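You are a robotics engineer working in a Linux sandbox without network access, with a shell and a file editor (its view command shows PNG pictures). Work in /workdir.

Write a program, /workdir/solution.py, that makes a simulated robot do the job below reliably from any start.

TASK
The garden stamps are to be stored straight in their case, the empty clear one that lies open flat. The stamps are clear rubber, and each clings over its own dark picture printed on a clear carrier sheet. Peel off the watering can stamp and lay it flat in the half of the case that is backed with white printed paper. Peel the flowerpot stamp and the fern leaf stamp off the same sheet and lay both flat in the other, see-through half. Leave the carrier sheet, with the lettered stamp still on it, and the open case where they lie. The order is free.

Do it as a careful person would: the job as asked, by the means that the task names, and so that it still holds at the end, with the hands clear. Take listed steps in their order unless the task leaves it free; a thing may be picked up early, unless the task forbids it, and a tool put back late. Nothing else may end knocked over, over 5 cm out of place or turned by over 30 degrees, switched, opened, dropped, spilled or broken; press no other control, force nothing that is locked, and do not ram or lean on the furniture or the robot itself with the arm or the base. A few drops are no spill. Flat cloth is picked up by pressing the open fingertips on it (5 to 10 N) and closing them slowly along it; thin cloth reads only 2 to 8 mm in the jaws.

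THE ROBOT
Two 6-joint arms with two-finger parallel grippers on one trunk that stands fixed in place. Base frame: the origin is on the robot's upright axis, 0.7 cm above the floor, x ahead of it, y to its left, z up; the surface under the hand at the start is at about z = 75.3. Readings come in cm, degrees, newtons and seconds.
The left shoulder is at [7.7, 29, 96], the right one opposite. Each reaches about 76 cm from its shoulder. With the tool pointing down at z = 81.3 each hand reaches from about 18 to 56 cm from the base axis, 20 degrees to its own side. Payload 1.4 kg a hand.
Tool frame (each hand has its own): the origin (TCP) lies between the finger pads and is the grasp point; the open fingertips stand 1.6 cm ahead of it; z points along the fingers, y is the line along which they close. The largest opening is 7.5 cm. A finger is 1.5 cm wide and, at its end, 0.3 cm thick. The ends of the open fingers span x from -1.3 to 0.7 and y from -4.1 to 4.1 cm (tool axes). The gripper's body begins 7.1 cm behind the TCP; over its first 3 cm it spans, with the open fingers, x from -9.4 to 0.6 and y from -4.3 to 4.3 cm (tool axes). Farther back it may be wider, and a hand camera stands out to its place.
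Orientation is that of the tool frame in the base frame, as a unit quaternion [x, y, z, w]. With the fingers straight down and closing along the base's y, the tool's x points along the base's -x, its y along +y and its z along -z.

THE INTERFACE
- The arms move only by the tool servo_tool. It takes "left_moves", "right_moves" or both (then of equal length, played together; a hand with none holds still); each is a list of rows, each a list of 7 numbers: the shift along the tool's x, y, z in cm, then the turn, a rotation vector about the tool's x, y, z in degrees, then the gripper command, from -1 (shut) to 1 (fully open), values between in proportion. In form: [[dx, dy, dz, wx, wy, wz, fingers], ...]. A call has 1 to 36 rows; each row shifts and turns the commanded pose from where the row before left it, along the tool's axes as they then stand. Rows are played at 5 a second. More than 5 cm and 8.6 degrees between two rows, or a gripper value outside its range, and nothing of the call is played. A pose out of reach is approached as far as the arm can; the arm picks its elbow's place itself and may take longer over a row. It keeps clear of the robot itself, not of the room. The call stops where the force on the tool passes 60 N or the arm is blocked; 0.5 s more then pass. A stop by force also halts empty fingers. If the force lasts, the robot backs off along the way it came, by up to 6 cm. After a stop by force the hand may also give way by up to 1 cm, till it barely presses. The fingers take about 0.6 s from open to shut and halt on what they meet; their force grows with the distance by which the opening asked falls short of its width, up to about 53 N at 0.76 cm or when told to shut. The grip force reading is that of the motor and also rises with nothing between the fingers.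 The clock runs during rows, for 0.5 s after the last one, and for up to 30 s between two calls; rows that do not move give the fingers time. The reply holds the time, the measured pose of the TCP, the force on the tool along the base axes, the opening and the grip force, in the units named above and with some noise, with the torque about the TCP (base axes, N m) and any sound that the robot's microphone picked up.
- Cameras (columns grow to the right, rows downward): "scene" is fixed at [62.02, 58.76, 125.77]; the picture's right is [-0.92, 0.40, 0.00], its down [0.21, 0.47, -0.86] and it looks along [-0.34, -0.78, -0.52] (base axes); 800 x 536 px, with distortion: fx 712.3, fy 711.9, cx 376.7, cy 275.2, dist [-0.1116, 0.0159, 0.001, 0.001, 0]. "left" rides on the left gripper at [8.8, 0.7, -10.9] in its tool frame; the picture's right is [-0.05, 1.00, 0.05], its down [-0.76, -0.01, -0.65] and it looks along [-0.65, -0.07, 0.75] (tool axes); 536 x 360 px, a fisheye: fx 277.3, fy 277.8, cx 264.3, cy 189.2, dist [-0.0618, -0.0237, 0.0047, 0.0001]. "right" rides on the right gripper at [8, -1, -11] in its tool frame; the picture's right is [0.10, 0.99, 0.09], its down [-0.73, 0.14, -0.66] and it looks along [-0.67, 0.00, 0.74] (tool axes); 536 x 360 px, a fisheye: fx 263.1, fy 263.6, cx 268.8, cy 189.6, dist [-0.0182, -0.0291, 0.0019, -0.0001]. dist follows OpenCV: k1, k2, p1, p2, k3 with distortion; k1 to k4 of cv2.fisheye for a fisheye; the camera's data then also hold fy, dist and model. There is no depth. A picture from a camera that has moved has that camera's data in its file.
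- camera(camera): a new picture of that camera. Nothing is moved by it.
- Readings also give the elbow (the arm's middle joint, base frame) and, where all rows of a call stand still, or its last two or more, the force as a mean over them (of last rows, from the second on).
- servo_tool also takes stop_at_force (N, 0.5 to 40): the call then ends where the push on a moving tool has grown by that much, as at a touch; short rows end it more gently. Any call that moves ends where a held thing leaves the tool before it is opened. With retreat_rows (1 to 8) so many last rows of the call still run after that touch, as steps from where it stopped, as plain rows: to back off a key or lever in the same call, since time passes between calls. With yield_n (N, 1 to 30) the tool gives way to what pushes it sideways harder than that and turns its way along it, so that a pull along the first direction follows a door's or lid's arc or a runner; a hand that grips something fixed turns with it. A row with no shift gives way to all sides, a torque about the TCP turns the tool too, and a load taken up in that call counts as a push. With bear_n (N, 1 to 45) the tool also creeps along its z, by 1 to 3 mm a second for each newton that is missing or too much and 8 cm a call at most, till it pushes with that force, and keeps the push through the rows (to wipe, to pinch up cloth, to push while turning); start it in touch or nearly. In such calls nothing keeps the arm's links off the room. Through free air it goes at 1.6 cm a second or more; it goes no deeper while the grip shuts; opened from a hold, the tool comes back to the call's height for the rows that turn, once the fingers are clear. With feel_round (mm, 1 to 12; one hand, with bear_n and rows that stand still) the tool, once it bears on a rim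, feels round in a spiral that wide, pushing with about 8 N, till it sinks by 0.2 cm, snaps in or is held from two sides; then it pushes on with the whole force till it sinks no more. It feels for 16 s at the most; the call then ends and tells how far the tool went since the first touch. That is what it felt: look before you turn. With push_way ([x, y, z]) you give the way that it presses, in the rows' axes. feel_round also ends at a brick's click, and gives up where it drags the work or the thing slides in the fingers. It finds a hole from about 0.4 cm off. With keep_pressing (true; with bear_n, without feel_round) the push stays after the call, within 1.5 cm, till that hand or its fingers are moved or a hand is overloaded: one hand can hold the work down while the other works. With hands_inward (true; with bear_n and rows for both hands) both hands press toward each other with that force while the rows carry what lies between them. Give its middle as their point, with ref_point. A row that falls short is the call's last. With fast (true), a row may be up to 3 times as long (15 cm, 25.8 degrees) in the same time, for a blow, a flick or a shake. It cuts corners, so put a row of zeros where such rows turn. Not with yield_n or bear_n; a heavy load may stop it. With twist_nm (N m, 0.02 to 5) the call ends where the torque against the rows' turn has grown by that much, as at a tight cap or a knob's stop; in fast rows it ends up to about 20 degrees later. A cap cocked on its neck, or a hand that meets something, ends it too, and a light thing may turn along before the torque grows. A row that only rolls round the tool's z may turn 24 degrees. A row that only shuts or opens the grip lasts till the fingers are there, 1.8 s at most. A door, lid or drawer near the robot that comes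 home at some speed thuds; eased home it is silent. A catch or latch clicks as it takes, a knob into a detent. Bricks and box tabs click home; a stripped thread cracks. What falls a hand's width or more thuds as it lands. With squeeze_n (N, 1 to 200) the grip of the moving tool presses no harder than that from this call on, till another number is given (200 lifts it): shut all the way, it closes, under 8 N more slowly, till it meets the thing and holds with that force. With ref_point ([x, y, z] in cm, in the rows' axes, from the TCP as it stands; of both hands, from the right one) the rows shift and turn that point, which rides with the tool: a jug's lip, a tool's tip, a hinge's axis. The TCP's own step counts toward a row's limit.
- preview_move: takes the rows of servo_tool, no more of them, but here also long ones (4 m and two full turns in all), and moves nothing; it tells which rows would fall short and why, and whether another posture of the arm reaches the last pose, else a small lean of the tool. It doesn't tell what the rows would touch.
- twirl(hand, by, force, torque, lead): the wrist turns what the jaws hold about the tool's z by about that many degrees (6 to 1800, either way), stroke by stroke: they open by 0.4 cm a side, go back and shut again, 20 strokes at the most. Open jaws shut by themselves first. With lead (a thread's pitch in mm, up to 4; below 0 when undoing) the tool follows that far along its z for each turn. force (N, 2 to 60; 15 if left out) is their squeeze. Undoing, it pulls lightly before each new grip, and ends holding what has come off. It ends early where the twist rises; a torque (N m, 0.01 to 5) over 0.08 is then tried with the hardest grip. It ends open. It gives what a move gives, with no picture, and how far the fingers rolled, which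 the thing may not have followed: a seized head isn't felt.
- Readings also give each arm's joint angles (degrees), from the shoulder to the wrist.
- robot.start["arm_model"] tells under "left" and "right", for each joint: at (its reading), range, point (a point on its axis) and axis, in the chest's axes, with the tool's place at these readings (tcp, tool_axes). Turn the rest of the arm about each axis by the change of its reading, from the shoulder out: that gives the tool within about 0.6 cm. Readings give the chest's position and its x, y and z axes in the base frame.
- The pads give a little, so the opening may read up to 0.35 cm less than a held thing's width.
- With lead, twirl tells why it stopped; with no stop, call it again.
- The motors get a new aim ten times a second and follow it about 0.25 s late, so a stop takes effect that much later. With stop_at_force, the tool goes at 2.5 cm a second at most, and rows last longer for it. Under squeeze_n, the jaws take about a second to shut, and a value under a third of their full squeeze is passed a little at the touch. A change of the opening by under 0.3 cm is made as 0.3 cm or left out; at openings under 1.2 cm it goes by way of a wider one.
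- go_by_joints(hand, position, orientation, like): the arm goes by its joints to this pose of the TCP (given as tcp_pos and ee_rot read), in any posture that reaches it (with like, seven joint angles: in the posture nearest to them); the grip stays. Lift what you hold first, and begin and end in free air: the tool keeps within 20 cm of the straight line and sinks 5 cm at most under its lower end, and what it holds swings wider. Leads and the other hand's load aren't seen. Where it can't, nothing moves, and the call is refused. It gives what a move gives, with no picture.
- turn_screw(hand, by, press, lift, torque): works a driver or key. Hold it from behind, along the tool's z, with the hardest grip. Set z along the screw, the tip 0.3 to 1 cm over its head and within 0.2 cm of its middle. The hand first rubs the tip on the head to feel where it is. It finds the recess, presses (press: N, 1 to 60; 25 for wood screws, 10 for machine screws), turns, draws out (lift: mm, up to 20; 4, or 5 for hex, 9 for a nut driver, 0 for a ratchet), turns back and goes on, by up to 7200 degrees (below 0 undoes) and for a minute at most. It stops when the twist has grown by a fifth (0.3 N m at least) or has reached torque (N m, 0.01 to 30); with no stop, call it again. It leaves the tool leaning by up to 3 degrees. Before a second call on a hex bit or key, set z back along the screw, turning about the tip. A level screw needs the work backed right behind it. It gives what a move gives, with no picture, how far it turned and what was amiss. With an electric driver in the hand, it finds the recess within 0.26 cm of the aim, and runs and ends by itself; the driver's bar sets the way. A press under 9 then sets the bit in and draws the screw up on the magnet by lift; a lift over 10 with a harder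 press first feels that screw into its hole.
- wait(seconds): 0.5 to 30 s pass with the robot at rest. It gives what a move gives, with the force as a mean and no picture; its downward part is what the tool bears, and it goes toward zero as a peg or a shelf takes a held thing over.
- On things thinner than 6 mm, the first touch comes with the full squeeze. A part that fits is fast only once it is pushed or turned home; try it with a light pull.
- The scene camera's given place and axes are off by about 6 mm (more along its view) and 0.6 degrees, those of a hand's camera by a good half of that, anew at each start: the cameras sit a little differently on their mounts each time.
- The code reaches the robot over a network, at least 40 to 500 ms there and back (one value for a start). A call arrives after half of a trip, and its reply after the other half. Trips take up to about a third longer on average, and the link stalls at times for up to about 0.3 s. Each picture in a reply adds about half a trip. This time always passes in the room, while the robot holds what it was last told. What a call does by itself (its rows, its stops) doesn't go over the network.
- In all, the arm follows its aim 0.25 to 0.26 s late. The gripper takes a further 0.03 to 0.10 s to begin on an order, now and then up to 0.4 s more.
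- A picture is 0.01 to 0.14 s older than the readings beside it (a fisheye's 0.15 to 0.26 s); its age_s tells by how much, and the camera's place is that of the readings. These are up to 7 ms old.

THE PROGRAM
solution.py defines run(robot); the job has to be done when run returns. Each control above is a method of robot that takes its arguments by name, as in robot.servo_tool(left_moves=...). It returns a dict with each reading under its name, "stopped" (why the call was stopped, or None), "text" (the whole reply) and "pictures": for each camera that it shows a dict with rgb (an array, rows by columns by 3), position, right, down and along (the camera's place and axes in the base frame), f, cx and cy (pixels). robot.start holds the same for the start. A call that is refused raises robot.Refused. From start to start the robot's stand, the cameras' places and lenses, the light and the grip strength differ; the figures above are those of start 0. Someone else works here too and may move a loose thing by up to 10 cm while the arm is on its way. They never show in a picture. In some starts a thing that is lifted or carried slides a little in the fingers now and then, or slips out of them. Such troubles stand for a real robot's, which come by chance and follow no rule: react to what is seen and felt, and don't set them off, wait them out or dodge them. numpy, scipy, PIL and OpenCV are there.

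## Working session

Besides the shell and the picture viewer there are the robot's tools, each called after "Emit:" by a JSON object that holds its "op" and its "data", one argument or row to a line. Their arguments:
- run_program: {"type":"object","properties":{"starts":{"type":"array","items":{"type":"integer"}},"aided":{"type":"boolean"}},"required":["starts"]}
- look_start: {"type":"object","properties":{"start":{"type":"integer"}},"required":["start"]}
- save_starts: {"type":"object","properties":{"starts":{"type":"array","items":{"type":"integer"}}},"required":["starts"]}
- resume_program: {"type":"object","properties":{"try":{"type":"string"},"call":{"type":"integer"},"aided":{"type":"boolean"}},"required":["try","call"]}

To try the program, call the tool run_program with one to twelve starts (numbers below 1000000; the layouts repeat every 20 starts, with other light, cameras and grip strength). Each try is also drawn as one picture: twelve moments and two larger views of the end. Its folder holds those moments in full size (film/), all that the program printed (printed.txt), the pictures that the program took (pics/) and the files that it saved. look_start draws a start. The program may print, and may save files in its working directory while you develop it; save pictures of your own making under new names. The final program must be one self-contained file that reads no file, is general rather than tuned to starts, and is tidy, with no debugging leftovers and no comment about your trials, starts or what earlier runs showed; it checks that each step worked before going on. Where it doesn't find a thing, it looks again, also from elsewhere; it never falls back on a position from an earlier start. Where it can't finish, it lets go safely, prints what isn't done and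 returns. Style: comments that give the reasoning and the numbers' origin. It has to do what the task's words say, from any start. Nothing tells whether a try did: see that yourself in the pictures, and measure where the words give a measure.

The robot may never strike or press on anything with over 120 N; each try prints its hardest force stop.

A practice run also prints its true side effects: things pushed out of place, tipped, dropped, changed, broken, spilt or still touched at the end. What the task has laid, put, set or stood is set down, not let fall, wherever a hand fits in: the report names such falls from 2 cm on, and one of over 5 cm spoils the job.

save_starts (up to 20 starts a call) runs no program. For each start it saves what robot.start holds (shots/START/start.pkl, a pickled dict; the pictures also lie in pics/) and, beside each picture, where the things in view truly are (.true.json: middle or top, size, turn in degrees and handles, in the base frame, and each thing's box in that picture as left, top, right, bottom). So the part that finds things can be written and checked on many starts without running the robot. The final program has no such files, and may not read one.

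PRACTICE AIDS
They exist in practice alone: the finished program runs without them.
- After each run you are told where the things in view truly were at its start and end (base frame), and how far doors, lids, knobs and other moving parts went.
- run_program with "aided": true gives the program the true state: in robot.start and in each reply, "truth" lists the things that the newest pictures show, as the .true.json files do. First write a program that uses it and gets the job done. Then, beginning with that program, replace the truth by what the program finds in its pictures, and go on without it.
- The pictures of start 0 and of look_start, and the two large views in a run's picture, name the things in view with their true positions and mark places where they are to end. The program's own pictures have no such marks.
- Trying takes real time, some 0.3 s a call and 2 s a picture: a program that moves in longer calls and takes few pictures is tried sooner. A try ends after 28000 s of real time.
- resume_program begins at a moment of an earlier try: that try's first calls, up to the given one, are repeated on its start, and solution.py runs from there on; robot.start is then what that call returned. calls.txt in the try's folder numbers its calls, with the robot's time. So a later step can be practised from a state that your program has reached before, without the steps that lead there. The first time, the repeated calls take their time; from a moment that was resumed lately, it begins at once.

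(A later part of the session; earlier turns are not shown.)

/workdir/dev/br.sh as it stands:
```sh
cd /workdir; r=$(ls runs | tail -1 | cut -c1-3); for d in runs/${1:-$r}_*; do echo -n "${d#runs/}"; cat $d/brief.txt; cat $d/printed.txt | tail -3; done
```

Emit:
{"op": "run_program", "data": {
  "starts": [100,101,102,103,104,105,106,107,108,109]
}}

```text
start 100: the program ran to its end; ended at 382 s after 293 calls; force stops 0; side effects: none; picture: runs/034_start100/film.png
truly, at the start (base frame, cm): watering can stamp middle [56.4, 7.4, 75.7], turned 3.0 degrees; garden stamp case cover tray top [38.6, 8.5, 75.6], turned -87.0 degrees; flowerpot stamp middle [55.0, -3.5, 75.7], turned 3.0 degrees; garden stamp case base tray top [39.3, -6.4, 75.6], turned -87.0 degrees; fern stamp middle [59.1, -1.8, 75.7], turned 3.0 degrees; garden stamp case middle [39.3, -6.5, 75.7], turned -87.0 degrees; garden stamp case spine middle [38.9, 1.1, 75.4], turned to 90.0 degrees (shut 0.0, open 90.0); garden stamp case sleeve middle [38.6, 8.7, 75.4], turned to -0.0 degrees (shut 0.0, open 5.0); garden stamp case lid middle [38.6, 9.1, 75.6], turned to 90.0 degrees (shut 0.0, open 90.0); cardstock sheet middle [60.6, 43.1, 75.4], its own corners [[51.1, 48.8, 75.4], [52.1, 36.1, 75.4], [70.1, 37.5, 75.4], [69.1, 50.2, 75.4]], 100% lying open; watering can stamp sheet middle [56.9, 2.4, 75.5], turned 3.0 degrees; thank-you stamp middle [56.9, 3.0, 75.7], turned 3.0 degrees; cardstock sheet middle [60.8, 27.6, 75.4], its own corners [[51.8, 34.1, 75.4], [51.7, 21.4, 75.4], [69.8, 21.2, 75.4], [69.9, 33.9, 75.4]], 100% lying open
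truly, at the end (base frame, cm): watering can stamp middle [37.7, 8.9, 75.8], turned 2.0 degrees; garden stamp case cover tray top [38.7, 8.7, 75.6], turned -88.0 degrees; flowerpot stamp middle [36.8, -6.5, 75.8], turned 1.0 degrees; garden stamp case base tray top [39.4, -6.2, 75.6], turned -88.0 degrees; fern stamp middle [42.9, -6.0, 75.8], turned 1.0 degrees; garden stamp case lid middle [38.7, 9.3, 75.6], turned to 90.0 degrees (shut 0.0, open 90.0); garden stamp case sleeve middle [38.7, 8.8, 75.4], turned to -0.0 degrees (shut 0.0, open 5.0); garden stamp case middle [39.4, -6.3, 75.7], turned -88.0 degrees; garden stamp case spine middle [39.1, 1.3, 75.4], turned to 90.0 degrees (shut 0.0, open 90.0); cardstock sheet middle [60.8, 27.6, 75.4], its own corners [[51.8, 34.1, 75.4], [51.7, 21.4, 75.4], [69.8, 21.2, 75.4], [69.9, 33.9, 75.4]], 100% lying open; cardstock sheet middle [60.6, 43.1, 75.4], its own corners [[51.1, 48.8, 75.4], [52.1, 36.1, 75.4], [70.1, 37.5, 75.4], [69.1, 50.2, 75.4]], 100% lying open; thank-you stamp middle [57.0, 2.3, 75.7], turned 3.0 degrees; watering can stamp sheet middle [57.1, 1.7, 75.6], turned 3.0 degrees
truly, parts that move: garden stamp case spine turns from 0 (shut) to 90 (open) degrees: 90 at the start, 90 to 90 on the way, 90 at the end; garden stamp case sleeve turns from 0 (shut) to 5 (open) degrees: -0 at the start, -0 to -0 on the way, -0 at the end; garden stamp case lid turns from 0 (shut) to 90 (open) degrees: 90 at the start, 90 to 90 on the way, 90 at the end; tea stamp case spine turns from 0 (shut) to 90 (open) degrees: -0 at the start, -0 to -0 on the way, -0 at the end

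start 101: the program ran to its end; ended at 352 s after 264 calls; force stops 0; side effects: none; picture: runs/034_start101/film.png
truly, at the start (base frame, cm): watering can stamp middle [50.0, 9.0, 77.0], turned -6.0 degrees; garden stamp case cover tray top [32.6, 12.6, 76.9], turned -96.0 degrees; flowerpot stamp middle [47.1, -1.6, 77.0], turned -6.0 degrees; garden stamp case base tray top [31.1, -2.2, 76.9], turned -96.0 degrees; fern stamp middle [51.4, -0.5, 77.0], turned -6.0 degrees; garden stamp case lid middle [32.6, 13.2, 76.9], turned to 90.0 degrees (shut 0.0, open 90.0); garden stamp case sleeve middle [32.6, 12.7, 76.7], turned to -0.0 degrees (shut 0.0, open 5.0); garden stamp case middle [31.1, -2.4, 77.0], turned -96.0 degrees; garden stamp case spine middle [31.8, 5.2, 76.7], turned to 90.0 degrees (shut 0.0, open 90.0); thank-you stamp middle [49.9, 4.6, 77.0], turned -6.0 degrees; watering can stamp sheet middle [49.8, 4.0, 76.8], turned -6.0 degrees; cardstock sheet middle [57.2, 28.4, 76.7], its own corners [[49.2, 36.0, 76.7], [47.3, 23.5, 76.7], [65.2, 20.8, 76.7], [67.1, 33.4, 76.7]], 100% lying open; cardstock sheet middle [59.2, 43.8, 76.7], its own corners [[50.5, 50.7, 76.7], [49.8, 38.0, 76.7], [67.8, 36.9, 76.7], [68.6, 49.6, 76.7]], 100% lying open; tea stamp case spine middle [65.0, -23.6, 78.0], turned to -0.0 degrees (shut 0.0, open 90.0); tea stamp case sleeve middle [64.4, -30.2, 78.7], turned to -0.0 degrees (shut 0.0, open 5.0); tea stamp case lid middle [64.3, -30.7, 78.5], turned to -0.0 degrees (shut 0.0, open 90.0)
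truly, at the end (base frame, cm): watering can stamp middle [31.6, 12.4, 77.1], turned -4.0 degrees; garden stamp case cover tray top [32.5, 12.6, 76.9], turned -96.0 degrees; flowerpot stamp middle [28.7, -1.7, 77.1], turned -5.0 degrees; garden stamp case base tray top [30.9, -2.3, 76.9], turned -96.0 degrees; fern stamp middle [34.4, -3.1, 77.1], turned -6.0 degrees; garden stamp case lid middle [32.5, 13.2, 76.9], turned to 90.0 degrees (shut 0.0, open 90.0); garden stamp case sleeve middle [32.5, 12.7, 76.7], turned to -0.0 degrees (shut 0.0, open 5.0); garden stamp case spine middle [31.7, 5.2, 76.7], turned to 90.0 degrees (shut 0.0, open 90.0); garden stamp case middle [30.9, -2.4, 77.0], turned -96.0 degrees; cardstock sheet middle [57.2, 28.4, 76.7], its own corners [[49.2, 36.0, 76.7], [47.3, 23.5, 76.7], [65.2, 20.8, 76.7], [67.1, 33.4, 76.7]], 100% lying open; grid paper pad middle [55.2, -43.8, 77.0], turned -96.0 degrees; thank-you stamp middle [49.8, 4.0, 77.0], turned -5.0 degrees; watering can stamp sheet middle [49.8, 3.4, 76.9], turned -5.0 degrees; cardstock sheet middle [59.2, 43.8, 76.7], its own corners [[50.5, 50.7, 76.7], [49.8, 38.0, 76.7], [67.8, 36.9, 76.7], [68.6, 49.6, 76.7]], 100% lying open; tea stamp case sleeve middle [64.4, -30.2, 78.7], turned to -0.0 degrees (shut 0.0, open 5.0); tea stamp case lid middle [64.3, -30.7, 78.5], turned to -0.0 degrees (shut 0.0, open 90.0)
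truly, parts that move: garden stamp case lid turns from 0 (shut) to 90 (open) degrees: 90 at the start, 90 to 90 on the way, 90 at the end; garden stamp case sleeve turns from 0 (shut) to 5 (open) degrees: -0 at the start, -0 to -0 on the way, -0 at the end; garden stamp case spine turns from 0 (shut) to 90 (open) degrees: 90 at the start, 90 to 90 on the way, 90 at the end; tea stamp case spine turns from 0 (shut) to 90 (open) degrees: -0 at the start, -0 to -0 on the way, -0 at the end; tea stamp case sleeve turns from 0 (shut) to 5 (open) degrees: -0 at the start, -0 to -0 on the way, -0 at the end; tea stamp case lid turns from 0 (shut) to 90 (open) degrees: -0 at the start, -0 to -0 on the way, -0 at the end

start 102: the program ran to its end; ended at 416 s after 314 calls; force stops 0; side effects: none; picture: runs/034_start102/film.png
truly, at the start (base frame, cm): watering can stamp middle [62.1, 8.3, 76.1], turned 5.0 degrees; garden stamp case cover tray top [44.3, 8.8, 76.1], turned -85.0 degrees; flowerpot stamp middle [61.0, -2.6, 76.1], turned 5.0 degrees; garden stamp case base tray top [45.5, -6.1, 76.1], turned -85.0 degrees; fern stamp middle [65.2, -0.9, 76.1], turned 5.0 degrees; garden stamp case middle [45.5, -6.2, 76.1], turned -85.0 degrees; garden stamp case lid middle [44.2, 9.4, 76.0], turned to 90.0 degrees (shut 0.0, open 90.0); garden stamp case sleeve middle [44.3, 8.9, 75.8], turned to -0.0 degrees (shut 0.0, open 5.0); garden stamp case spine middle [44.9, 1.4, 75.9], turned to 90.0 degrees (shut 0.0, open 90.0); watering can stamp sheet middle [62.8, 3.3, 76.0], turned 5.0 degrees; thank-you stamp middle [62.7, 3.9, 76.1], turned 5.0 degrees
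truly, at the end (base frame, cm): watering can stamp middle [43.2, 9.1, 76.2], turned 6.0 degrees; garden stamp case cover tray top [44.2, 8.8, 76.1], turned -85.0 degrees; flowerpot stamp middle [42.8, -6.6, 76.2], turned 5.0 degrees; garden stamp case base tray top [45.4, -6.1, 76.1], turned -85.0 degrees; fern stamp middle [48.5, -6.2, 76.2], turned 4.0 degrees; garden stamp case lid middle [44.2, 9.4, 76.0], turned to 90.0 degrees (shut 0.0, open 90.0); garden stamp case sleeve middle [44.2, 8.9, 75.8], turned to -0.0 degrees (shut 0.0, open 5.0); garden stamp case middle [45.4, -6.2, 76.1], turned -85.0 degrees; garden stamp case spine middle [44.8, 1.4, 75.9], turned to 90.0 degrees (shut 0.0, open 90.0); cardstock sheet middle [65.8, 28.7, 75.8], its own corners [[56.5, 34.8, 75.8], [56.9, 22.1, 75.8], [75.0, 22.6, 75.8], [74.6, 35.3, 75.8]], 100% lying open; cardstock sheet middle [65.0, 44.2, 75.8], its own corners [[55.3, 49.4, 75.8], [56.8, 36.8, 75.8], [74.7, 38.9, 75.8], [73.3, 51.5, 75.8]], 100% lying open; thank-you stamp middle [62.7, 3.2, 76.2], turned 5.0 degrees
truly, parts that move: garden stamp case lid turns from 0 (shut) to 90 (open) degrees: 90 at the start, 90 to 90 on the way, 90 at the end; garden stamp case sleeve turns from 0 (shut) to 5 (open) degrees: -0 at the start, -0 to -0 on the way, -0 at the end; garden stamp case spine turns from 0 (shut) to 90 (open) degrees: 90 at the start, 90 to 90 on the way, 90 at the end; tea stamp case spine turns from 0 (shut) to 90 (open) degrees: -0 at the start, -0 to -0 on the way, -0 at the end; tea stamp case sleeve turns from 0 (shut) to 5 (open) degrees: -0 at the start, -0 to -0 on the way, -0 at the end; tea stamp case lid turns from 0 (shut) to 90 (open) degrees: -0 at the start, -0 to -0 on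 the way, -0 at the end

start 103: the program ran to its end; ended at 453 s after 302 calls; force stops 0; side effects: none; picture: runs/034_start103/film.png
truly, at the start (base frame, cm): watering can stamp middle [49.4, -0.1, 76.0], turned -6.0 degrees; garden stamp case cover tray top [31.9, 3.5, 75.9], turned -96.0 degrees; flowerpot stamp middle [46.4, -10.7, 76.0], turned -6.0 degrees; garden stamp case base tray top [30.5, -11.4, 75.9], turned -96.0 degrees; fern stamp middle [50.8, -9.7, 76.0], turned -6.0 degrees; garden stamp case lid middle [32.0, 4.1, 75.9], turned to 90.0 degrees (shut 0.0, open 90.0); garden stamp case sleeve middle [31.9, 3.6, 75.7], turned to -0.0 degrees (shut 0.0, open 5.0); garden stamp case middle [30.4, -11.5, 76.0], turned -96.0 degrees; garden stamp case spine middle [31.2, -3.9, 75.8], turned to 90.0 degrees (shut 0.0, open 90.0); cardstock sheet middle [56.6, 19.2, 75.7], its own corners [[48.6, 26.9, 75.7], [46.7, 14.3, 75.7], [64.6, 11.6, 75.7], [66.4, 24.2, 75.7]], 100% lying open; thank-you stamp middle [49.2, -4.6, 76.0], turned -6.0 degrees; watering can stamp sheet middle [49.2, -5.1, 75.9], turned -6.0 degrees; cardstock sheet middle [58.6, 34.6, 75.7], its own corners [[49.9, 41.5, 75.7], [49.1, 28.9, 75.7], [67.2, 27.7, 75.7], [68.0, 40.4, 75.7]], 100% lying open; tea stamp case spine middle [64.3, -32.8, 77.0], turned to -0.0 degrees (shut 0.0, open 90.0); desk mat middle [66.4, -6.8, 75.7], turned -96.0 degrees; tea stamp case sleeve middle [63.7, -39.4, 77.7], turned to -0.0 degrees (shut 0.0, open 5.0)
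truly, at the end (base frame, cm): watering can stamp middle [30.8, 3.1, 76.1], turned -6.0 degrees; garden stamp case cover tray top [31.9, 3.5, 76.0], turned -95.0 degrees; flowerpot stamp middle [28.2, -11.7, 76.1], turned -7.0 degrees; garden stamp case base tray top [30.5, -11.4, 75.9], turned -95.0 degrees; fern stamp middle [33.8, -12.3, 76.1], turned -7.0 degrees; garden stamp case middle [30.5, -11.5, 76.0], turned -95.0 degrees; garden stamp case lid middle [32.0, 4.1, 75.9], turned to 90.0 degrees (shut 0.0, open 90.0); garden stamp case spine middle [31.2, -3.9, 75.8], turned to 90.0 degrees (shut 0.0, open 90.0); garden stamp case sleeve middle [31.9, 3.6, 75.7], turned to -0.0 degrees (shut 0.0, open 5.0); cardstock sheet middle [56.6, 19.2, 75.7], its own corners [[48.6, 26.9, 75.7], [46.7, 14.3, 75.7], [64.6, 11.6, 75.7], [66.4, 24.2, 75.7]], 100% lying open; cardstock sheet middle [58.6, 34.6, 75.7], its own corners [[49.9, 41.5, 75.7], [49.1, 28.9, 75.7], [67.2, 27.7, 75.7], [68.0, 40.4, 75.7]], 100% lying open; watering can stamp sheet middle [49.1, -5.5, 75.9], turned -5.0 degrees; thank-you stamp middle [49.1, -4.9, 76.1], turned -5.0 degrees; tea stamp case spine middle [64.3, -32.8, 77.0], turned to -0.0 degrees (shut 0.0, open 90.0); tea stamp case sleeve middle [63.7, -39.4, 77.7], turned to -0.0 degrees (shut 0.0, open 5.0); tea stamp case lid middle [63.6, -39.9, 77.5], turned to -0.0 degrees (shut 0.0, open 90.0)
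truly, parts that move: garden stamp case lid turns from 0 (shut) to 90 (open) degrees: 90 at the start, 90 to 90 on the way, 90 at the end; garden stamp case sleeve turns from 0 (shut) to 5 (open) degrees: -0 at the start, -0 to -0 on the way, -0 at the end; garden stamp case spine turns from 0 (shut) to 90 (open) degrees: 90 at the start, 90 to 90 on the way, 90 at the end; tea stamp case spine turns from 0 (shut) to 90 (open) degrees: -0 at the start, -0 to -0 on the way, -0 at the end; tea stamp case sleeve turns from 0 (shut) to 5 (open) degrees: -0 at the start, -0 to -0 on the way, -0 at the end; tea stamp case lid turns from 0 (shut) to 90 (open) degrees: -0 at the start, -0 to -0 on the way, -0 at the end; butterfly stamp case spine turns from 0 (shut) to 90 (open) degrees: 0 at the start, 0 to 0 on the way, 0 at the end

start 104: the program ran to its end; ended at 643 s after 400 calls; force stops 0; side effects: none; picture: runs/034_start104/film.png
truly, at the start (base frame, cm): watering can stamp middle [60.1, 10.0, 77.3], turned 6.0 degrees; garden stamp case cover tray top [42.2, 10.0, 77.2], turned -84.0 degrees; flowerpot stamp middle [59.3, -1.0, 77.3], turned 6.0 degrees; garden stamp case base tray top [43.8, -4.8, 77.2], turned -84.0 degrees; fern stamp middle [63.4, 0.9, 77.3], turned 6.0 degrees; garden stamp case middle [43.8, -4.9, 77.3], turned -84.0 degrees; garden stamp case spine middle [43.0, 2.7, 77.1], turned to 90.0 degrees (shut 0.0, open 90.0); garden stamp case lid middle [42.2, 10.6, 77.2], turned to 90.0 degrees (shut 0.0, open 90.0); garden stamp case sleeve middle [42.2, 10.2, 77.0], turned to -0.0 degrees (shut 0.0, open 5.0); watering can stamp sheet middle [60.9, 5.0, 77.2], turned 6.0 degrees; thank-you stamp middle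 [60.8, 5.6, 77.3], turned 6.0 degrees; cardstock sheet middle [63.2, 30.4, 77.0], its own corners [[53.9, 36.3, 77.0], [54.5, 23.6, 77.0], [72.6, 24.6, 77.0], [71.9, 37.2, 77.0]], 100% lying open
truly, at the end (base frame, cm): watering can stamp middle [41.2, 10.0, 77.4], turned 6.0 degrees; garden stamp case cover tray top [42.9, 10.2, 77.3], turned -84.0 degrees; flowerpot stamp middle [41.9, -5.1, 77.4], turned 6.0 degrees; garden stamp case base tray top [44.3, -4.7, 77.2], turned -84.0 degrees; fern stamp middle [47.6, -4.7, 77.4], turned 6.0 degrees; garden stamp case lid middle [42.8, 10.8, 77.2], turned to 90.0 degrees (shut 0.0, open 90.0); garden stamp case sleeve middle [42.8, 10.3, 77.0], turned to -0.0 degrees (shut 0.0, open 5.0); garden stamp case middle [44.3, -4.8, 77.3], turned -84.0 degrees; garden stamp case spine middle [43.6, 2.8, 77.1], turned to 90.0 degrees (shut 0.0, open 90.0); cardstock sheet middle [63.2, 30.4, 77.0], its own corners [[53.9, 36.3, 77.0], [54.5, 23.6, 77.0], [72.6, 24.6, 77.0], [71.9, 37.2, 77.0]], 100% lying open; cardstock sheet middle [62.1, 45.9, 77.0], its own corners [[52.3, 50.9, 77.0], [54.0, 38.3, 77.0], [71.9, 40.9, 77.0], [70.2, 53.4, 77.0]], 100% lying open; thank-you stamp middle [61.6, 4.4, 77.4], turned 7.0 degrees; watering can stamp sheet middle [61.7, 3.8, 77.2], turned 7.0 degrees
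truly, parts that move: garden stamp case spine turns from 0 (shut) to 90 (open) degrees: 90 at the start, 90 to 90 on the way, 90 at the end; garden stamp case lid turns from 0 (shut) to 90 (open) degrees: 90 at the start, 90 to 90 on the way, 90 at the end; garden stamp case sleeve turns from 0 (shut) to 5 (open) degrees: -0 at the start, -0 to -0 on the way, -0 at the end; butterfly stamp case spine turns from 0 (shut) to 90 (open) degrees: 0 at the start, 0 to 0 on the way, 0 at the end; tea stamp case spine turns from 0 (shut) to 90 (open) degrees: -0 at the start, -0 to -0 on the way, -0 at the end; tea stamp case sleeve turns from 0 (shut) to 5 (open) degrees: -0 at the start, -0 to -0 on the way, -0 at the end; tea stamp case lid turns from 0 (shut) to 90 (open) degrees: -0 at the start, -0 to -0 on the way, -0 at the end

start 105: the program ran to its end; ended at 1698 s after 1210 calls; force stops 0; side effects: none; picture: runs/034_start105/film.png
truly, at the start (base frame, cm): watering can stamp middle [44.5, 0.4, 76.2], turned -5.0 degrees; garden stamp case cover tray top [27.0, 3.9, 76.1], turned -95.0 degrees; flowerpot stamp middle [41.6, -10.2, 76.2], turned -5.0 degrees; garden stamp case base tray top [25.6, -10.9, 76.1], turned -95.0 degrees; fern stamp middle [45.9, -9.2, 76.2], turned -5.0 degrees; garden stamp case lid middle [27.1, 4.5, 76.1], turned to 90.0 degrees (shut 0.0, open 90.0); garden stamp case sleeve middle [27.0, 4.1, 75.9], turned to -0.0 degrees (shut 0.0, open 5.0); garden stamp case spine middle [26.3, -3.4, 75.9], turned to 90.0 degrees (shut 0.0, open 90.0); garden stamp case middle [25.6, -11.0, 76.2], turned -95.0 degrees; thank-you stamp middle [44.3, -4.0, 76.2], turned -5.0 degrees; watering can stamp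 sheet middle [44.3, -4.6, 76.0], turned -5.0 degrees; cardstock sheet middle [51.6, 19.8, 75.9], its own corners [[43.6, 27.4, 75.9], [41.7, 14.8, 75.9], [59.6, 12.2, 75.9], [61.5, 24.8, 75.9]], 100% lying open; tea stamp case spine middle [59.6, -32.2, 77.2], turned to -0.0 degrees (shut 0.0, open 90.0); tea stamp case sleeve middle [59.0, -38.8, 77.9], turned to -0.0 degrees (shut 0.0, open 5.0); tea stamp case lid middle [58.9, -39.3, 77.7], turned to -0.0 degrees (shut 0.0, open 90.0); tea stamp case middle [59.0, -38.9, 76.8], turned -95.0 degrees
truly, at the end (base frame, cm): watering can stamp middle [26.6, 3.8, 76.3], turned -9.0 degrees; garden stamp case cover tray top [27.0, 3.9, 76.1], turned -95.0 degrees; flowerpot stamp middle [24.3, -9.6, 76.3], turned -9.0 degrees; garden stamp case base tray top [25.6, -10.9, 76.1], turned -95.0 degrees; fern stamp middle [45.2, -10.6, 76.2], turned -3.0 degrees; garden stamp case middle [25.6, -11.0, 76.2], turned -95.0 degrees; cardstock sheet middle [51.6, 19.8, 75.9], its own corners [[43.6, 27.4, 75.9], [41.7, 14.8, 75.9], [59.6, 12.2, 75.9], [61.5, 24.8, 75.9]], 100% lying open; garden stamp case lid middle [27.1, 4.5, 76.1], turned to 90.0 degrees (shut 0.0, open 90.0); garden stamp case sleeve middle [27.0, 4.1, 75.9], turned to -0.0 degrees (shut 0.0, open 5.0); cardstock sheet middle [53.5, 35.2, 75.9], its own corners [[44.9, 42.1, 75.9], [44.1, 29.4, 75.9], [62.2, 28.3, 75.9], [62.9, 41.0, 75.9]], 100% lying open; garden stamp case spine middle [26.3, -3.4, 75.9], turned to 90.0 degrees (shut 0.0, open 90.0); watering can stamp sheet middle [43.4, -6.1, 76.1], turned -3.0 degrees; thank-you stamp middle [43.5, -5.5, 76.2], turned -3.0 degrees; tea stamp case spine middle [59.5, -32.3, 77.2], turned to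 -0.0 degrees (shut 0.0, open 90.0); tea stamp case sleeve middle [58.9, -38.9, 77.9], turned to -0.0 degrees (shut 0.0, open 5.0); tea stamp case lid middle [58.9, -39.4, 77.7], turned to -0.0 degrees (shut 0.0, open 90.0)
truly, parts that move: garden stamp case lid turns from 0 (shut) to 90 (open) degrees: 90 at the start, 90 to 90 on the way, 90 at the end; garden stamp case sleeve turns from 0 (shut) to 5 (open) degrees: -0 at the start, -0 to -0 on the way, -0 at the end; garden stamp case spine turns from 0 (shut) to 90 (open) degrees: 90 at the start, 90 to 90 on the way, 90 at the end; tea stamp case spine turns from 0 (shut) to 90 (open) degrees: -0 at the start, -0 to -0 on the way, -0 at the end; tea stamp case sleeve turns from 0 (shut) to 5 (open) degrees: -0 at the start, -0 to -0 on the way, -0 at the end; tea stamp case lid turns from 0 (shut) to 90 (open) degrees: -0 at the start, -0 to -0 on the way, -0 at the end; butterfly stamp case spine turns from 0 (shut) to 90 (open) degrees: 0 at the start, 0 to 0 on the way, 0 at the end; leaf stamp case spine turns from 0 (shut) to 90 (open) degrees: 0 at the start, 0 to 0 on the way, 0 at the end
Not done: the fern leaf stamp, because it does not stay in the fingers.

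start 106: the program ran to its end; ended at 412 s after 254 calls; force stops 0; side effects: none; picture: runs/034_start106/film.png
truly, at the start (base frame, cm): watering can stamp middle [58.0, -1.4, 76.9], turned 1.0 degrees; garden stamp case cover tray top [40.2, 0.0, 76.8], turned -89.0 degrees; flowerpot stamp middle [56.3, -12.3, 76.9], turned 1.0 degrees; garden stamp case base tray top [40.6, -14.9, 76.8], turned -89.0 degrees; fern stamp middle [60.5, -10.8, 76.9], turned 1.0 degrees; garden stamp case middle [40.6, -15.0, 76.9], turned -89.0 degrees; garden stamp case spine middle [40.4, -7.4, 76.7], turned to 90.0 degrees (shut 0.0, open 90.0); garden stamp case sleeve middle [40.2, 0.1, 76.6], turned to -0.0 degrees (shut 0.0, open 5.0); garden stamp case lid middle [40.2, 0.6, 76.8], turned to 90.0 degrees (shut 0.0, open 90.0); watering can stamp sheet middle [58.4, -6.4, 76.8], turned 1.0 degrees; thank-you stamp middle [58.4, -5.8, 76.9], turned 1.0 degrees; cardstock sheet middle [62.8, 34.2, 76.6], its own corners [[53.4, 40.0, 76.6], [54.2, 27.3, 76.6], [72.3, 28.4, 76.6], [71.5, 41.1, 76.6]], 100% lying open
truly, at the end (base frame, cm): watering can stamp middle [39.2, -0.5, 77.0], turned -3.0 degrees; garden stamp case cover tray top [40.2, -0.1, 76.8], turned -88.0 degrees; flowerpot stamp middle [37.7, -15.1, 77.0], turned 2.0 degrees; garden stamp case base tray top [40.7, -15.0, 76.8], turned -88.0 degrees; fern stamp middle [43.9, -15.2, 77.0], turned -2.0 degrees; garden stamp case middle [40.7, -15.2, 76.9], turned -88.0 degrees; garden stamp case spine middle [40.4, -7.5, 76.7], turned to 90.0 degrees (shut 0.0, open 90.0); garden stamp case lid middle [40.2, 0.5, 76.8], turned to 90.0 degrees (shut 0.0, open 90.0);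 garden stamp case sleeve middle [40.2, 0.0, 76.6], turned to -0.0 degrees (shut 0.0, open 5.0); cardstock sheet middle [62.8, 34.2, 76.6], its own corners [[53.4, 40.0, 76.6], [54.2, 27.3, 76.6], [72.3, 28.4, 76.6], [71.5, 41.1, 76.6]], 100% lying open; cardstock sheet middle [62.7, 18.7, 76.6], its own corners [[53.9, 25.3, 76.6], [53.5, 12.6, 76.6], [71.6, 12.1, 76.6], [71.9, 24.8, 76.6]], 100% lying open; watering can stamp sheet middle [58.3, -6.7, 76.8], turned 2.0 degrees; thank-you stamp middle [58.3, -6.1, 76.9], turned 2.0 degrees
truly, parts that move: garden stamp case spine turns from 0 (shut) to 90 (open) degrees: 90 at the start, 90 to 90 on the way, 90 at the end; garden stamp case sleeve turns from 0 (shut) to 5 (open) degrees: -0 at the start, -0 to -0 on the way, -0 at the end; garden stamp case lid turns from 0 (shut) to 90 (open) degrees: 90 at the start, 90 to 90 on the way, 90 at the end; tea stamp case spine turns from 0 (shut) to 90 (open) degrees: -0 at the start, -0 to -0 on the way, -0 at the end

start 107: the program ran to its end; ended at 407 s after 280 calls; force stops 0; side effects: none; picture: runs/034_start107/film.png
truly, at the start (base frame, cm): watering can stamp middle [50.1, -3.1, 77.3], turned 0.0 degrees; garden stamp case cover tray top [32.4, -1.3, 77.2], turned -90.0 degrees; flowerpot stamp middle [48.3, -13.9, 77.3], turned 0.0 degrees; garden stamp case base tray top [32.5, -16.2, 77.2], turned -90.0 degrees; fern stamp middle [52.5, -12.5, 77.3], turned 0.0 degrees; garden stamp case middle [32.5, -16.3, 77.3], turned -90.0 degrees; garden stamp case lid middle [32.4, -0.7, 77.2], turned to 90.0 degrees (shut 0.0, open 90.0); garden stamp case spine middle [32.5, -8.7, 77.1], turned to 90.0 degrees (shut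 0.0, open 90.0); garden stamp case sleeve middle [32.4, -1.2, 77.0], turned to -0.0 degrees (shut 0.0, open 5.0); watering can stamp sheet middle [50.5, -8.1, 77.2], turned 0.0 degrees; thank-you stamp middle [50.5, -7.5, 77.3], turned 0.0 degrees; tea stamp case spine middle [68.4, -34.0, 78.3], turned to -0.0 degrees (shut 0.0, open 90.0); desk mat middle [67.8, -8.0, 77.0], turned -90.0 degrees; cardstock sheet middle [55.3, 16.9, 77.0], its own corners [[46.6, 23.7, 77.0], [46.0, 11.0, 77.0], [64.1, 10.2, 77.0], [64.7, 22.8, 77.0]], 100% lying open; tea stamp case sleeve middle [68.4, -40.7, 79.0], turned to -0.0 degrees (shut 0.0, open 5.0); tea stamp case lid middle [68.4, -41.2, 78.8], turned to -0.0 degrees (shut 0.0, open 90.0)
truly, at the end (base frame, cm): watering can stamp middle [31.5, -2.0, 77.4], turned 3.0 degrees; garden stamp case cover tray top [32.4, -1.3, 77.2], turned -90.0 degrees; flowerpot stamp middle [29.6, -16.5, 77.4], turned 0.0 degrees; garden stamp case base tray top [32.5, -16.2, 77.2], turned -90.0 degrees; fern stamp middle [36.0, -16.5, 77.4], turned 0.0 degrees; garden stamp case middle [32.5, -16.3, 77.3], turned -90.0 degrees; garden stamp case spine middle [32.5, -8.7, 77.1], turned to 90.0 degrees (shut 0.0, open 90.0); cardstock sheet middle [55.7, 32.4, 77.0], its own corners [[46.4, 38.4, 77.0], [46.9, 25.7, 77.0], [65.0, 26.5, 77.0], [64.5, 39.1, 77.0]], 100% lying open; garden stamp case sleeve middle [32.4, -1.2, 77.0], turned to -0.0 degrees (shut 0.0, open 5.0); garden stamp case lid middle [32.4, -0.7, 77.2], turned to 90.0 degrees (shut 0.0, open 90.0); cardstock sheet middle [55.3, 16.9, 77.0], its own corners [[46.6, 23.7, 77.0], [46.0, 11.0, 77.0], [64.1, 10.2, 77.0], [64.7, 22.8, 77.0]], 100% lying open; watering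 can stamp sheet middle [50.6, -8.8, 77.2], turned 1.0 degrees; thank-you stamp middle [50.6, -8.2, 77.3], turned 1.0 degrees; tea stamp case spine middle [68.4, -34.0, 78.3], turned to -0.0 degrees (shut 0.0, open 90.0); tea stamp case sleeve middle [68.4, -40.7, 79.0], turned to -0.0 degrees (shut 0.0, open 5.0); tea stamp case lid middle [68.4, -41.2, 78.8], turned to -0.0 degrees (shut 0.0, open 90.0)
truly, parts that move: garden stamp case lid turns from 0 (shut) to 90 (open) degrees: 90 at the start, 90 to 90 on the way, 90 at the end; garden stamp case spine turns from 0 (shut) to 90 (open) degrees: 90 at the start, 90 to 90 on the way, 90 at the end; garden stamp case sleeve turns from 0 (shut) to 5 (open) degrees: -0 at the start, -0 to -0 on the way, -0 at the end; tea stamp case spine turns from 0 (shut) to 90 (open) degrees: -0 at the start, -0 to -0 on the way, -0 at the end; tea stamp case sleeve turns from 0 (shut) to 5 (open) degrees: -0 at the start, -0 to -0 on the way, -0 at the end; tea stamp case lid turns from 0 (shut) to 90 (open) degrees: -0 at the start, -0 to -0 on the way, -0 at the end

start 108: the program ran to its end; ended at 1476 s after 837 calls; force stops 0; side effects: none; picture: runs/034_start108/film.png
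truly, at the start (base frame, cm): watering can stamp middle [44.1, 6.1, 75.8], turned 1.0 degrees; garden stamp case cover tray top [26.4, 7.7, 75.8], turned -89.0 degrees; flowerpot stamp middle [42.3, -4.8, 75.8], turned 1.0 degrees; garden stamp case base tray top [26.6, -7.2, 75.8], turned -89.0 degrees; fern stamp middle [46.6, -3.3, 75.8], turned 1.0 degrees; garden stamp case lid middle [26.4, 8.4, 75.7], turned to 90.0 degrees (shut 0.0, open 90.0); garden stamp case sleeve middle [26.4, 7.9, 75.5], turned to -0.0 degrees (shut 0.0, open 5.0); thank-you stamp middle [44.5, 1.7, 75.8], turned 1.0 degrees; watering can stamp sheet middle [44.5, 1.1, 75.7], turned 1.0 degrees; cardstock sheet middle [49.1, 26.1, 75.5], its own corners [[40.4, 32.8, 75.5], [39.9, 20.2, 75.5], [57.9, 19.4, 75.5], [58.4, 32.1, 75.5]], 100% lying open; garden stamp case spine middle [26.5, 0.3, 75.6], turned to 90.0 degrees (shut 0.0, open 90.0); garden stamp case middle [26.6, -7.3, 75.8], turned -89.0 degrees; desk mat middle [61.8, 1.3, 75.6], turned -89.0 degrees; cardstock sheet middle [49.5, 41.6, 75.5], its own corners [[40.1, 47.6, 75.5], [40.7, 34.9, 75.5], [58.8, 35.7, 75.5], [58.2, 48.4, 75.5]], 100% lying open; butterfly stamp case spine middle [70.9, 30.5, 85.8], turned to 0.0 degrees (shut 0.0, open 90.0); snowflake stamp case spine middle [71.0, 33.3, 85.8], turned to 0.0 degrees (shut 0.0, open 90.0)
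truly, at the end (base frame, cm): watering can stamp middle [25.4, 9.4, 75.9], turned -2.0 degrees; garden stamp case cover tray top [26.4, 7.7, 75.8], turned -89.0 degrees; flowerpot stamp middle [25.2, -7.1, 75.9], turned 1.0 degrees; garden stamp case base tray top [26.6, -7.2, 75.8], turned -89.0 degrees; fern stamp middle [30.1, -7.1, 75.9], turned 2.0 degrees; cardstock sheet middle [49.4, 27.5, 75.5], its own corners [[40.8, 34.5, 75.5], [39.9, 21.8, 75.5], [57.9, 20.5, 75.5], [58.8, 33.2, 75.5]], 100% lying open; garden stamp case lid middle [26.4, 8.4, 75.7], turned to 90.0 degrees (shut 0.0, open 90.0); garden stamp case sleeve middle [26.4, 7.9, 75.5], turned to -0.0 degrees (shut 0.0, open 5.0); garden stamp case middle [26.6, -7.3, 75.8], turned -89.0 degrees; cardstock sheet middle [49.5, 41.6, 75.5], its own corners [[40.1, 47.6, 75.5], [40.7, 34.9, 75.5], [58.8, 35.7, 75.5], [58.2, 48.4, 75.5]], 100% lying open; thank-you stamp middle [43.3, 5.2, 75.9], turned -3.0 degrees; watering can stamp sheet middle [43.3, 4.6, 75.7], turned -3.0 degrees; garden stamp case spine middle [26.5, 0.3, 75.6], turned to 90.0 degrees (shut 0.0, open 90.0); grid paper pad middle [55.0, -45.8, 75.9], turned -89.0 degrees; tea stamp case sleeve middle [62.7, -31.4, 77.5], turned to -0.0 degrees (shut 0.0, open 5.0); tea stamp case lid middle [62.7, -31.9, 77.3], turned to -0.0 degrees (shut 0.0, open 90.0)
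truly, parts that move: garden stamp case lid turns from 0 (shut) to 90 (open) degrees: 90 at the start, 90 to 90 on the way, 90 at the end; garden stamp case sleeve turns from 0 (shut) to 5 (open) degrees: -0 at the start, -0 to -0 on the way, -0 at the end; garden stamp case spine turns from 0 (shut) to 90 (open) degrees: 90 at the start, 90 to 90 on the way, 90 at the end; butterfly stamp case spine turns from 0 (shut) to 90 (open) degrees: 0 at the start, 0 to 0 on the way, 0 at the end; snowflake stamp case spine turns from 0 (shut) to 90 (open) degrees: 0 at the start, 0 to 0 on the way, 0 at the end; tea stamp case spine turns from 0 (shut) to 90 (open) degrees: -0 at the start, -0 to -0 on the way, -0 at the end; tea stamp case sleeve turns from 0 (shut) to 5 (open) degrees: -0 at the start, -0 to -0 on the way, -0 at the end; tea stamp case lid turns from 0 (shut) to 90 (open) degrees: -0 at the start, -0 to -0 on the way, -0 at the end

start 109: the program ran to its end; ended at 374 s after 269 calls; force stops 0; side effects: none; picture: runs/034_start109/film.png
truly, at the start (base frame, cm): watering can stamp middle [58.7, 12.7, 75.6], turned 4.0 degrees; garden stamp case cover tray top [40.9, 13.4, 75.5], turned -86.0 degrees; flowerpot stamp middle [57.6, 1.8, 75.6], turned 4.0 degrees; garden stamp case base tray top [42.0, -1.5, 75.5], turned -86.0 degrees; fern stamp middle [61.7, 3.5, 75.6], turned 4.0 degrees; garden stamp case lid middle [40.9, 14.0, 75.5], turned to 90.0 degrees (shut 0.0, open 90.0); garden stamp case sleeve middle [40.9, 13.5, 75.3], turned to -0.0 degrees (shut 0.0, open 5.0); garden stamp case spine middle [41.4, 6.0, 75.3], turned to 90.0 degrees (shut 0.0, open 90.0); garden stamp case middle [42.0, -1.6,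 75.6], turned -86.0 degrees; thank-you stamp middle [59.3, 8.4, 75.6], turned 4.0 degrees; watering can stamp sheet middle [59.4, 7.8, 75.4], turned 4.0 degrees; cardstock sheet middle [62.5, 33.1, 75.2], its own corners [[53.4, 39.2, 75.2], [53.6, 26.5, 75.2], [71.7, 26.9, 75.2], [71.5, 39.6, 75.2]], 100% lying open; cardstock sheet middle [61.9, 48.6, 75.2], its own corners [[52.3, 53.9, 75.2], [53.6, 41.3, 75.2], [71.6, 43.2, 75.2], [70.3, 55.8, 75.2]], 100% lying open; desk mat middle [76.6, 9.0, 75.3], turned -86.0 degrees
truly, at the end (base frame, cm): watering can stamp middle [39.6, 13.7, 75.6], turned 3.0 degrees; garden stamp case cover tray top [40.9, 13.4, 75.5], turned -86.0 degrees; flowerpot stamp middle [39.5, -1.2, 75.7], turned 10.0 degrees; garden stamp case base tray top [41.9, -1.5, 75.5], turned -86.0 degrees; fern stamp middle [45.5, -0.8, 75.6], turned 3.0 degrees; garden stamp case lid middle [40.8, 14.0, 75.5], turned to 90.0 degrees (shut 0.0, open 90.0); garden stamp case sleeve middle [40.9, 13.5, 75.3], turned to -0.0 degrees (shut 0.0, open 5.0); garden stamp case spine middle [41.4, 6.0, 75.3], turned to 90.0 degrees (shut 0.0, open 90.0); garden stamp case middle [41.9, -1.6, 75.6], turned -86.0 degrees; cardstock sheet middle [62.5, 33.1, 75.2], its own corners [[53.4, 39.2, 75.2], [53.6, 26.5, 75.2], [71.7, 26.9, 75.2], [71.5, 39.6, 75.2]], 100% lying open; thank-you stamp middle [59.3, 8.5, 75.6], turned 4.0 degrees; watering can stamp sheet middle [59.3, 7.9, 75.4], turned 4.0 degrees; cardstock sheet middle [61.9, 48.6, 75.2], its own corners [[52.3, 53.9, 75.2], [53.6, 41.3, 75.2], [71.6, 43.2, 75.2], [70.3, 55.8, 75.2]], 100% lying open
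truly, parts that move: garden stamp case lid turns from 0 (shut) to 90 (open) degrees: 90 at the start, 90 to 90 on the way, 90 at the end; garden stamp case sleeve turns from 0 (shut) to 5 (open) degrees: -0 at the start, -0 to -0 on the way, -0 at the end; garden stamp case spine turns from 0 (shut) to 90 (open) degrees: 90 at the start, 90 to 90 on the way, 90 at the end; tea stamp case spine turns from 0 (shut) to 90 (open) degrees: -0 at the start, -0 to -0 on the way, -0 at the end; tea stamp case sleeve turns from 0 (shut) to 5 (open) degrees: -0 at the start, -0 to -0 on the way, -0 at the end
```

```bash
cd /workdir && cp -r src dev/src_v5; sh dev/br.sh 034 | cut -c1-1500
```

```text
034_start100
0 can: cal0.05 | l13 n18 x-0.11 w3.34@32 s2 bare C@80 0.78(-1.6,8.0,-0) DONE  
80 pot: cal0.06 | r18 n43 x0.02 w3.02@136 s2 bare C@182 0.71(-2.9,-7.4,-5) DONE  
182 fern: | r30 n48 x0.13 w5.54@238 s0 w3.39@245 bare C@291 0.70(3.3,-7.2,-0) DONE  
 034_start101
0 can: cal0.05 | l14 n22 x-0.06 w3.35@36 s2 LEFT@40:lift_off bare C@81 0.70(-1.6,7.9,-0) DONE  
81 pot: | l15 n24 x0.02 w3.01@113 s2 bare C@159 0.79(-2.6,-7.0,-0) DONE  
159 fern: cal0.07 | r18 n40 x0.07 w5.52@210 s3 w3.32@220 bare C@262 0.70(3.4,-8.0,-0) DONE  
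 034_start102
0 can: cal0.08 | l28 n18 x-0.13 w3.31@32 s2 bare C@82 0.77(-1.6,8.0,-0) DONE  
82 pot: cal0.06 | r32 n51 x0.03 w3.02@146 s2 bare C@194 0.56(-2.9,-7.5,-5) C@196 0.64(-3.1,-8.1,-0) DONE  
196 fern: | r47 n49 x0.13 w5.51@253 s4 w3.28@264 bare C@312 0.71(3.0,-8.0,-0) DONE  
 034_start103
0 can: cal0.09 | r14 n22 x-0.02 w3.34@36 s2 bare C@83 0.78(-2.2,7.4,-0) DONE  
83 pot: | r15 n54 x0.07 w3.0@147 s1 LEFT@150:lift_off bare C@190 0.72(-2.5,-8.0,-5) DONE  
190 fern: | r13 n48 x-0.08 w5.51@246 s4 w3.44@258 bare C@300 0.69(3.1,-8.1,-0) DONE  
 034_start104
0 can: cal0.05 | l27 n24 x0.16 w3.34@38 s3 bare C@84 0.76(-2.1,7.9,-0) DONE  
84 pot: cal0.07 | r30 n18 x0.12 w3.02@115 s1 LEFT@118:lift_off bare C@163 0.59(-2.6,-7.5,-0) C@165 0.64(-2.8,-7.6,-0) DONE  
165 fern: | r42 n76 x-0.08 w5.51@249 s5 w3.46@261 COVERED STAYED S@278 0.78(2.0,-4.5,-1) TRUE | r43 n53 x-0.13 w5.53@341 s1 w3.29@351 bare C@398 0.68(3.3,-7.8,5) DONE  
 034_start105
0 can: cal0.05 | r14 n24 x0.12 w3.33@38 s2 bare C@87 0.83(-1.9,7.7,-5) DONE  
87 pot: | r12 n34 x0.03 w2.18@129 COVERED STAYED S@154 0.81(-2.3,-5.7,-1) TRUE | r12 n34 x0.09 w2.18@198 COVERED STAYED S@221 0.81(-2.3,-5.7,4) TRUE | r12 n32 x0.06 w2.21@263 COVERED STAYED S@286 0.82(-2.2,-5.8,-1) TRUE | r11 n30 x0.00 w2.21@326 COVERED STAYED S@348 0.83(-2.3,-5.7,3) TRUE | r12 n30 x0.04 w2.24@388 COVERED STAYED S@409 0.81(-2.3,-5.7,3) TRUE | r12 n28 x-0.02 w2.18@447 COVERED STAYED S@468 0.82(-2.2,-5.7,2) TRUE | r13 n30 x0.01 w2.99@508 s1 COVERED STAYED S@533 0.81(-2.2,-5.7,1) TRUE | r14 n51 x0.03 w2.99@594 s2 bare case0.51 C@641 0.74(-1.7,-6.3,-5) DONE  
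641 fern: | r12 n36 x0.08 w3.6@688 COVERED STAYED S@716 0.80(1.9,-4.5,-0) TRUE | r12 n34 x-0.05 w3.4@763 COVERED STAYED S@790 0.75(2.0,-4.5,-0) TRUE | r13 n32 x-0.08 w3.4@835 COVERED STAYED S@861 0.77(2.0,-4.5,-0) TRUE | r13 n32 x-0.03 w3.4@906 COVERED STAYED S@930 0.77(2.0,-4.5,-0) TRUE | r13 n32 x0.10 w3.4@975 COVERED STAYED S@1000 0.80(2.0,-4.5,-0) TRUE | r13 n32 x0.00 w3.4@1045 COVERED STAYED S@1069 0.75(2.0,-4.4,-1) TRUE | r13 n32 x0.09 w3.4@1114 COVERED STAYED S@1137 0.77(2.0,-4.5,-0) TRUE | r13 n30 x0.05 w5.51@1175 s0 w3.43@1182 COVERED STAYED S@1208 0.79(1.9,-4.5,-0) TRUE 
 Not done: the fern leaf stamp, because it does not stay in the fingers.
034_start106
0 can: cal0.09 | r31 n26 x0.12 w3.34@40 s2 bare C@88 0.82(-1.7,7.4,-5) DONE  
88 pot: | r16 n24 x0.01 w3.0@122 s1 LEFT@125:lift_off bare C@166 0.78(-3.3,-7.5,-0) DONE  
166 fern: | r28 n26 x0.06 w5.52@198 s3 w3.44@208 bare C@252 0.74(3.1,-7.8,-0) DONE  
 034_start107
0 can: cal0.06 | r14 n22 x-0.14 w3.34@36 s4 bare C@86 0.69(-1.8,7.0,5) DONE  
86 pot: | r14 n53 x0.07 w3.01@149 s2 bare C@194 0.72(-3.2,-7.7,-0) DONE  
194 fern: | r14 n24 x0.14 w5.52@226 s3 w3.52@236 bare C@278 0.70(3.3,-7.8,-0) DONE  
 034_start108
0 can: cal0.08 | l13 n24 x0.02 w3.33@38 s2 bare case0.42 case0.34 case0.33 C@98 0.67(-1.9,9.6,-0) DONE  
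98 pot: | l12 n40 x0.16 w2.18@148 COVERED STAYED S@175 0.80(-2.3,-5.7,5) TRUE | l12 n38 x0.12 w2.18@223 COVERED STAYED S@248 0.84(-2.3,-5.7,-5) TRUE | l12 n36 x0.11 w2.18@294 COVERED STAYED S@319 0.86(-2.3,-5.7,0) TRUE | l12 n36 x0.14 w2.18@365 COVERED STAYED S@390 0.84(-2.3,-5.8,1) TRUE | l12 n34 x-0.01 w2.18@434 COVERED STAYED S@458 0.81(-2.3,-5.8,1) TRUE | l12 n34 x-0.02 w2.18@502 COVERED STAYED S@525 0.81(-2.3,-5.8,2) TRUE | l12 n32 x-0.03 w3.02@567 s1 COVERED STAYED S@596 0.81(-2.3,-5.7,-1) TRUE | l14 n24 x0.08 w3.0@630 s1 LEFT@633:lift_off bare C@677 0.61(-1.9,-7.4,-0) DONE  
677 fern: | l13 n30 x-0.07 w5.49@713 s0 w3.53@720 COVERED STAYED S@744 0.83(2.0,-4.5,-0) TRUE | l14 n24 x0.08 w5.52@776 s5 w3.33@789 bare case0.56 C@835 0.66(3.3,-7.5,-0) DONE  
 034_start109
0 can: cal0.07 | l16 n22 x0.11 w3.35@36 s5 bare C@85 0.64(-1.9,8.2,5) DONE  
85 pot: | l26 n20 x0.13 w3.01@115 s2 bare C@164 0.72(-2.6,-7.0,5) DONE  
164 fern: | l34 n42 x0.14 w5.52@214 s2 w3.3@223 bare C@267 0.67(3.5,-7.0,-0) DONE  
 
```

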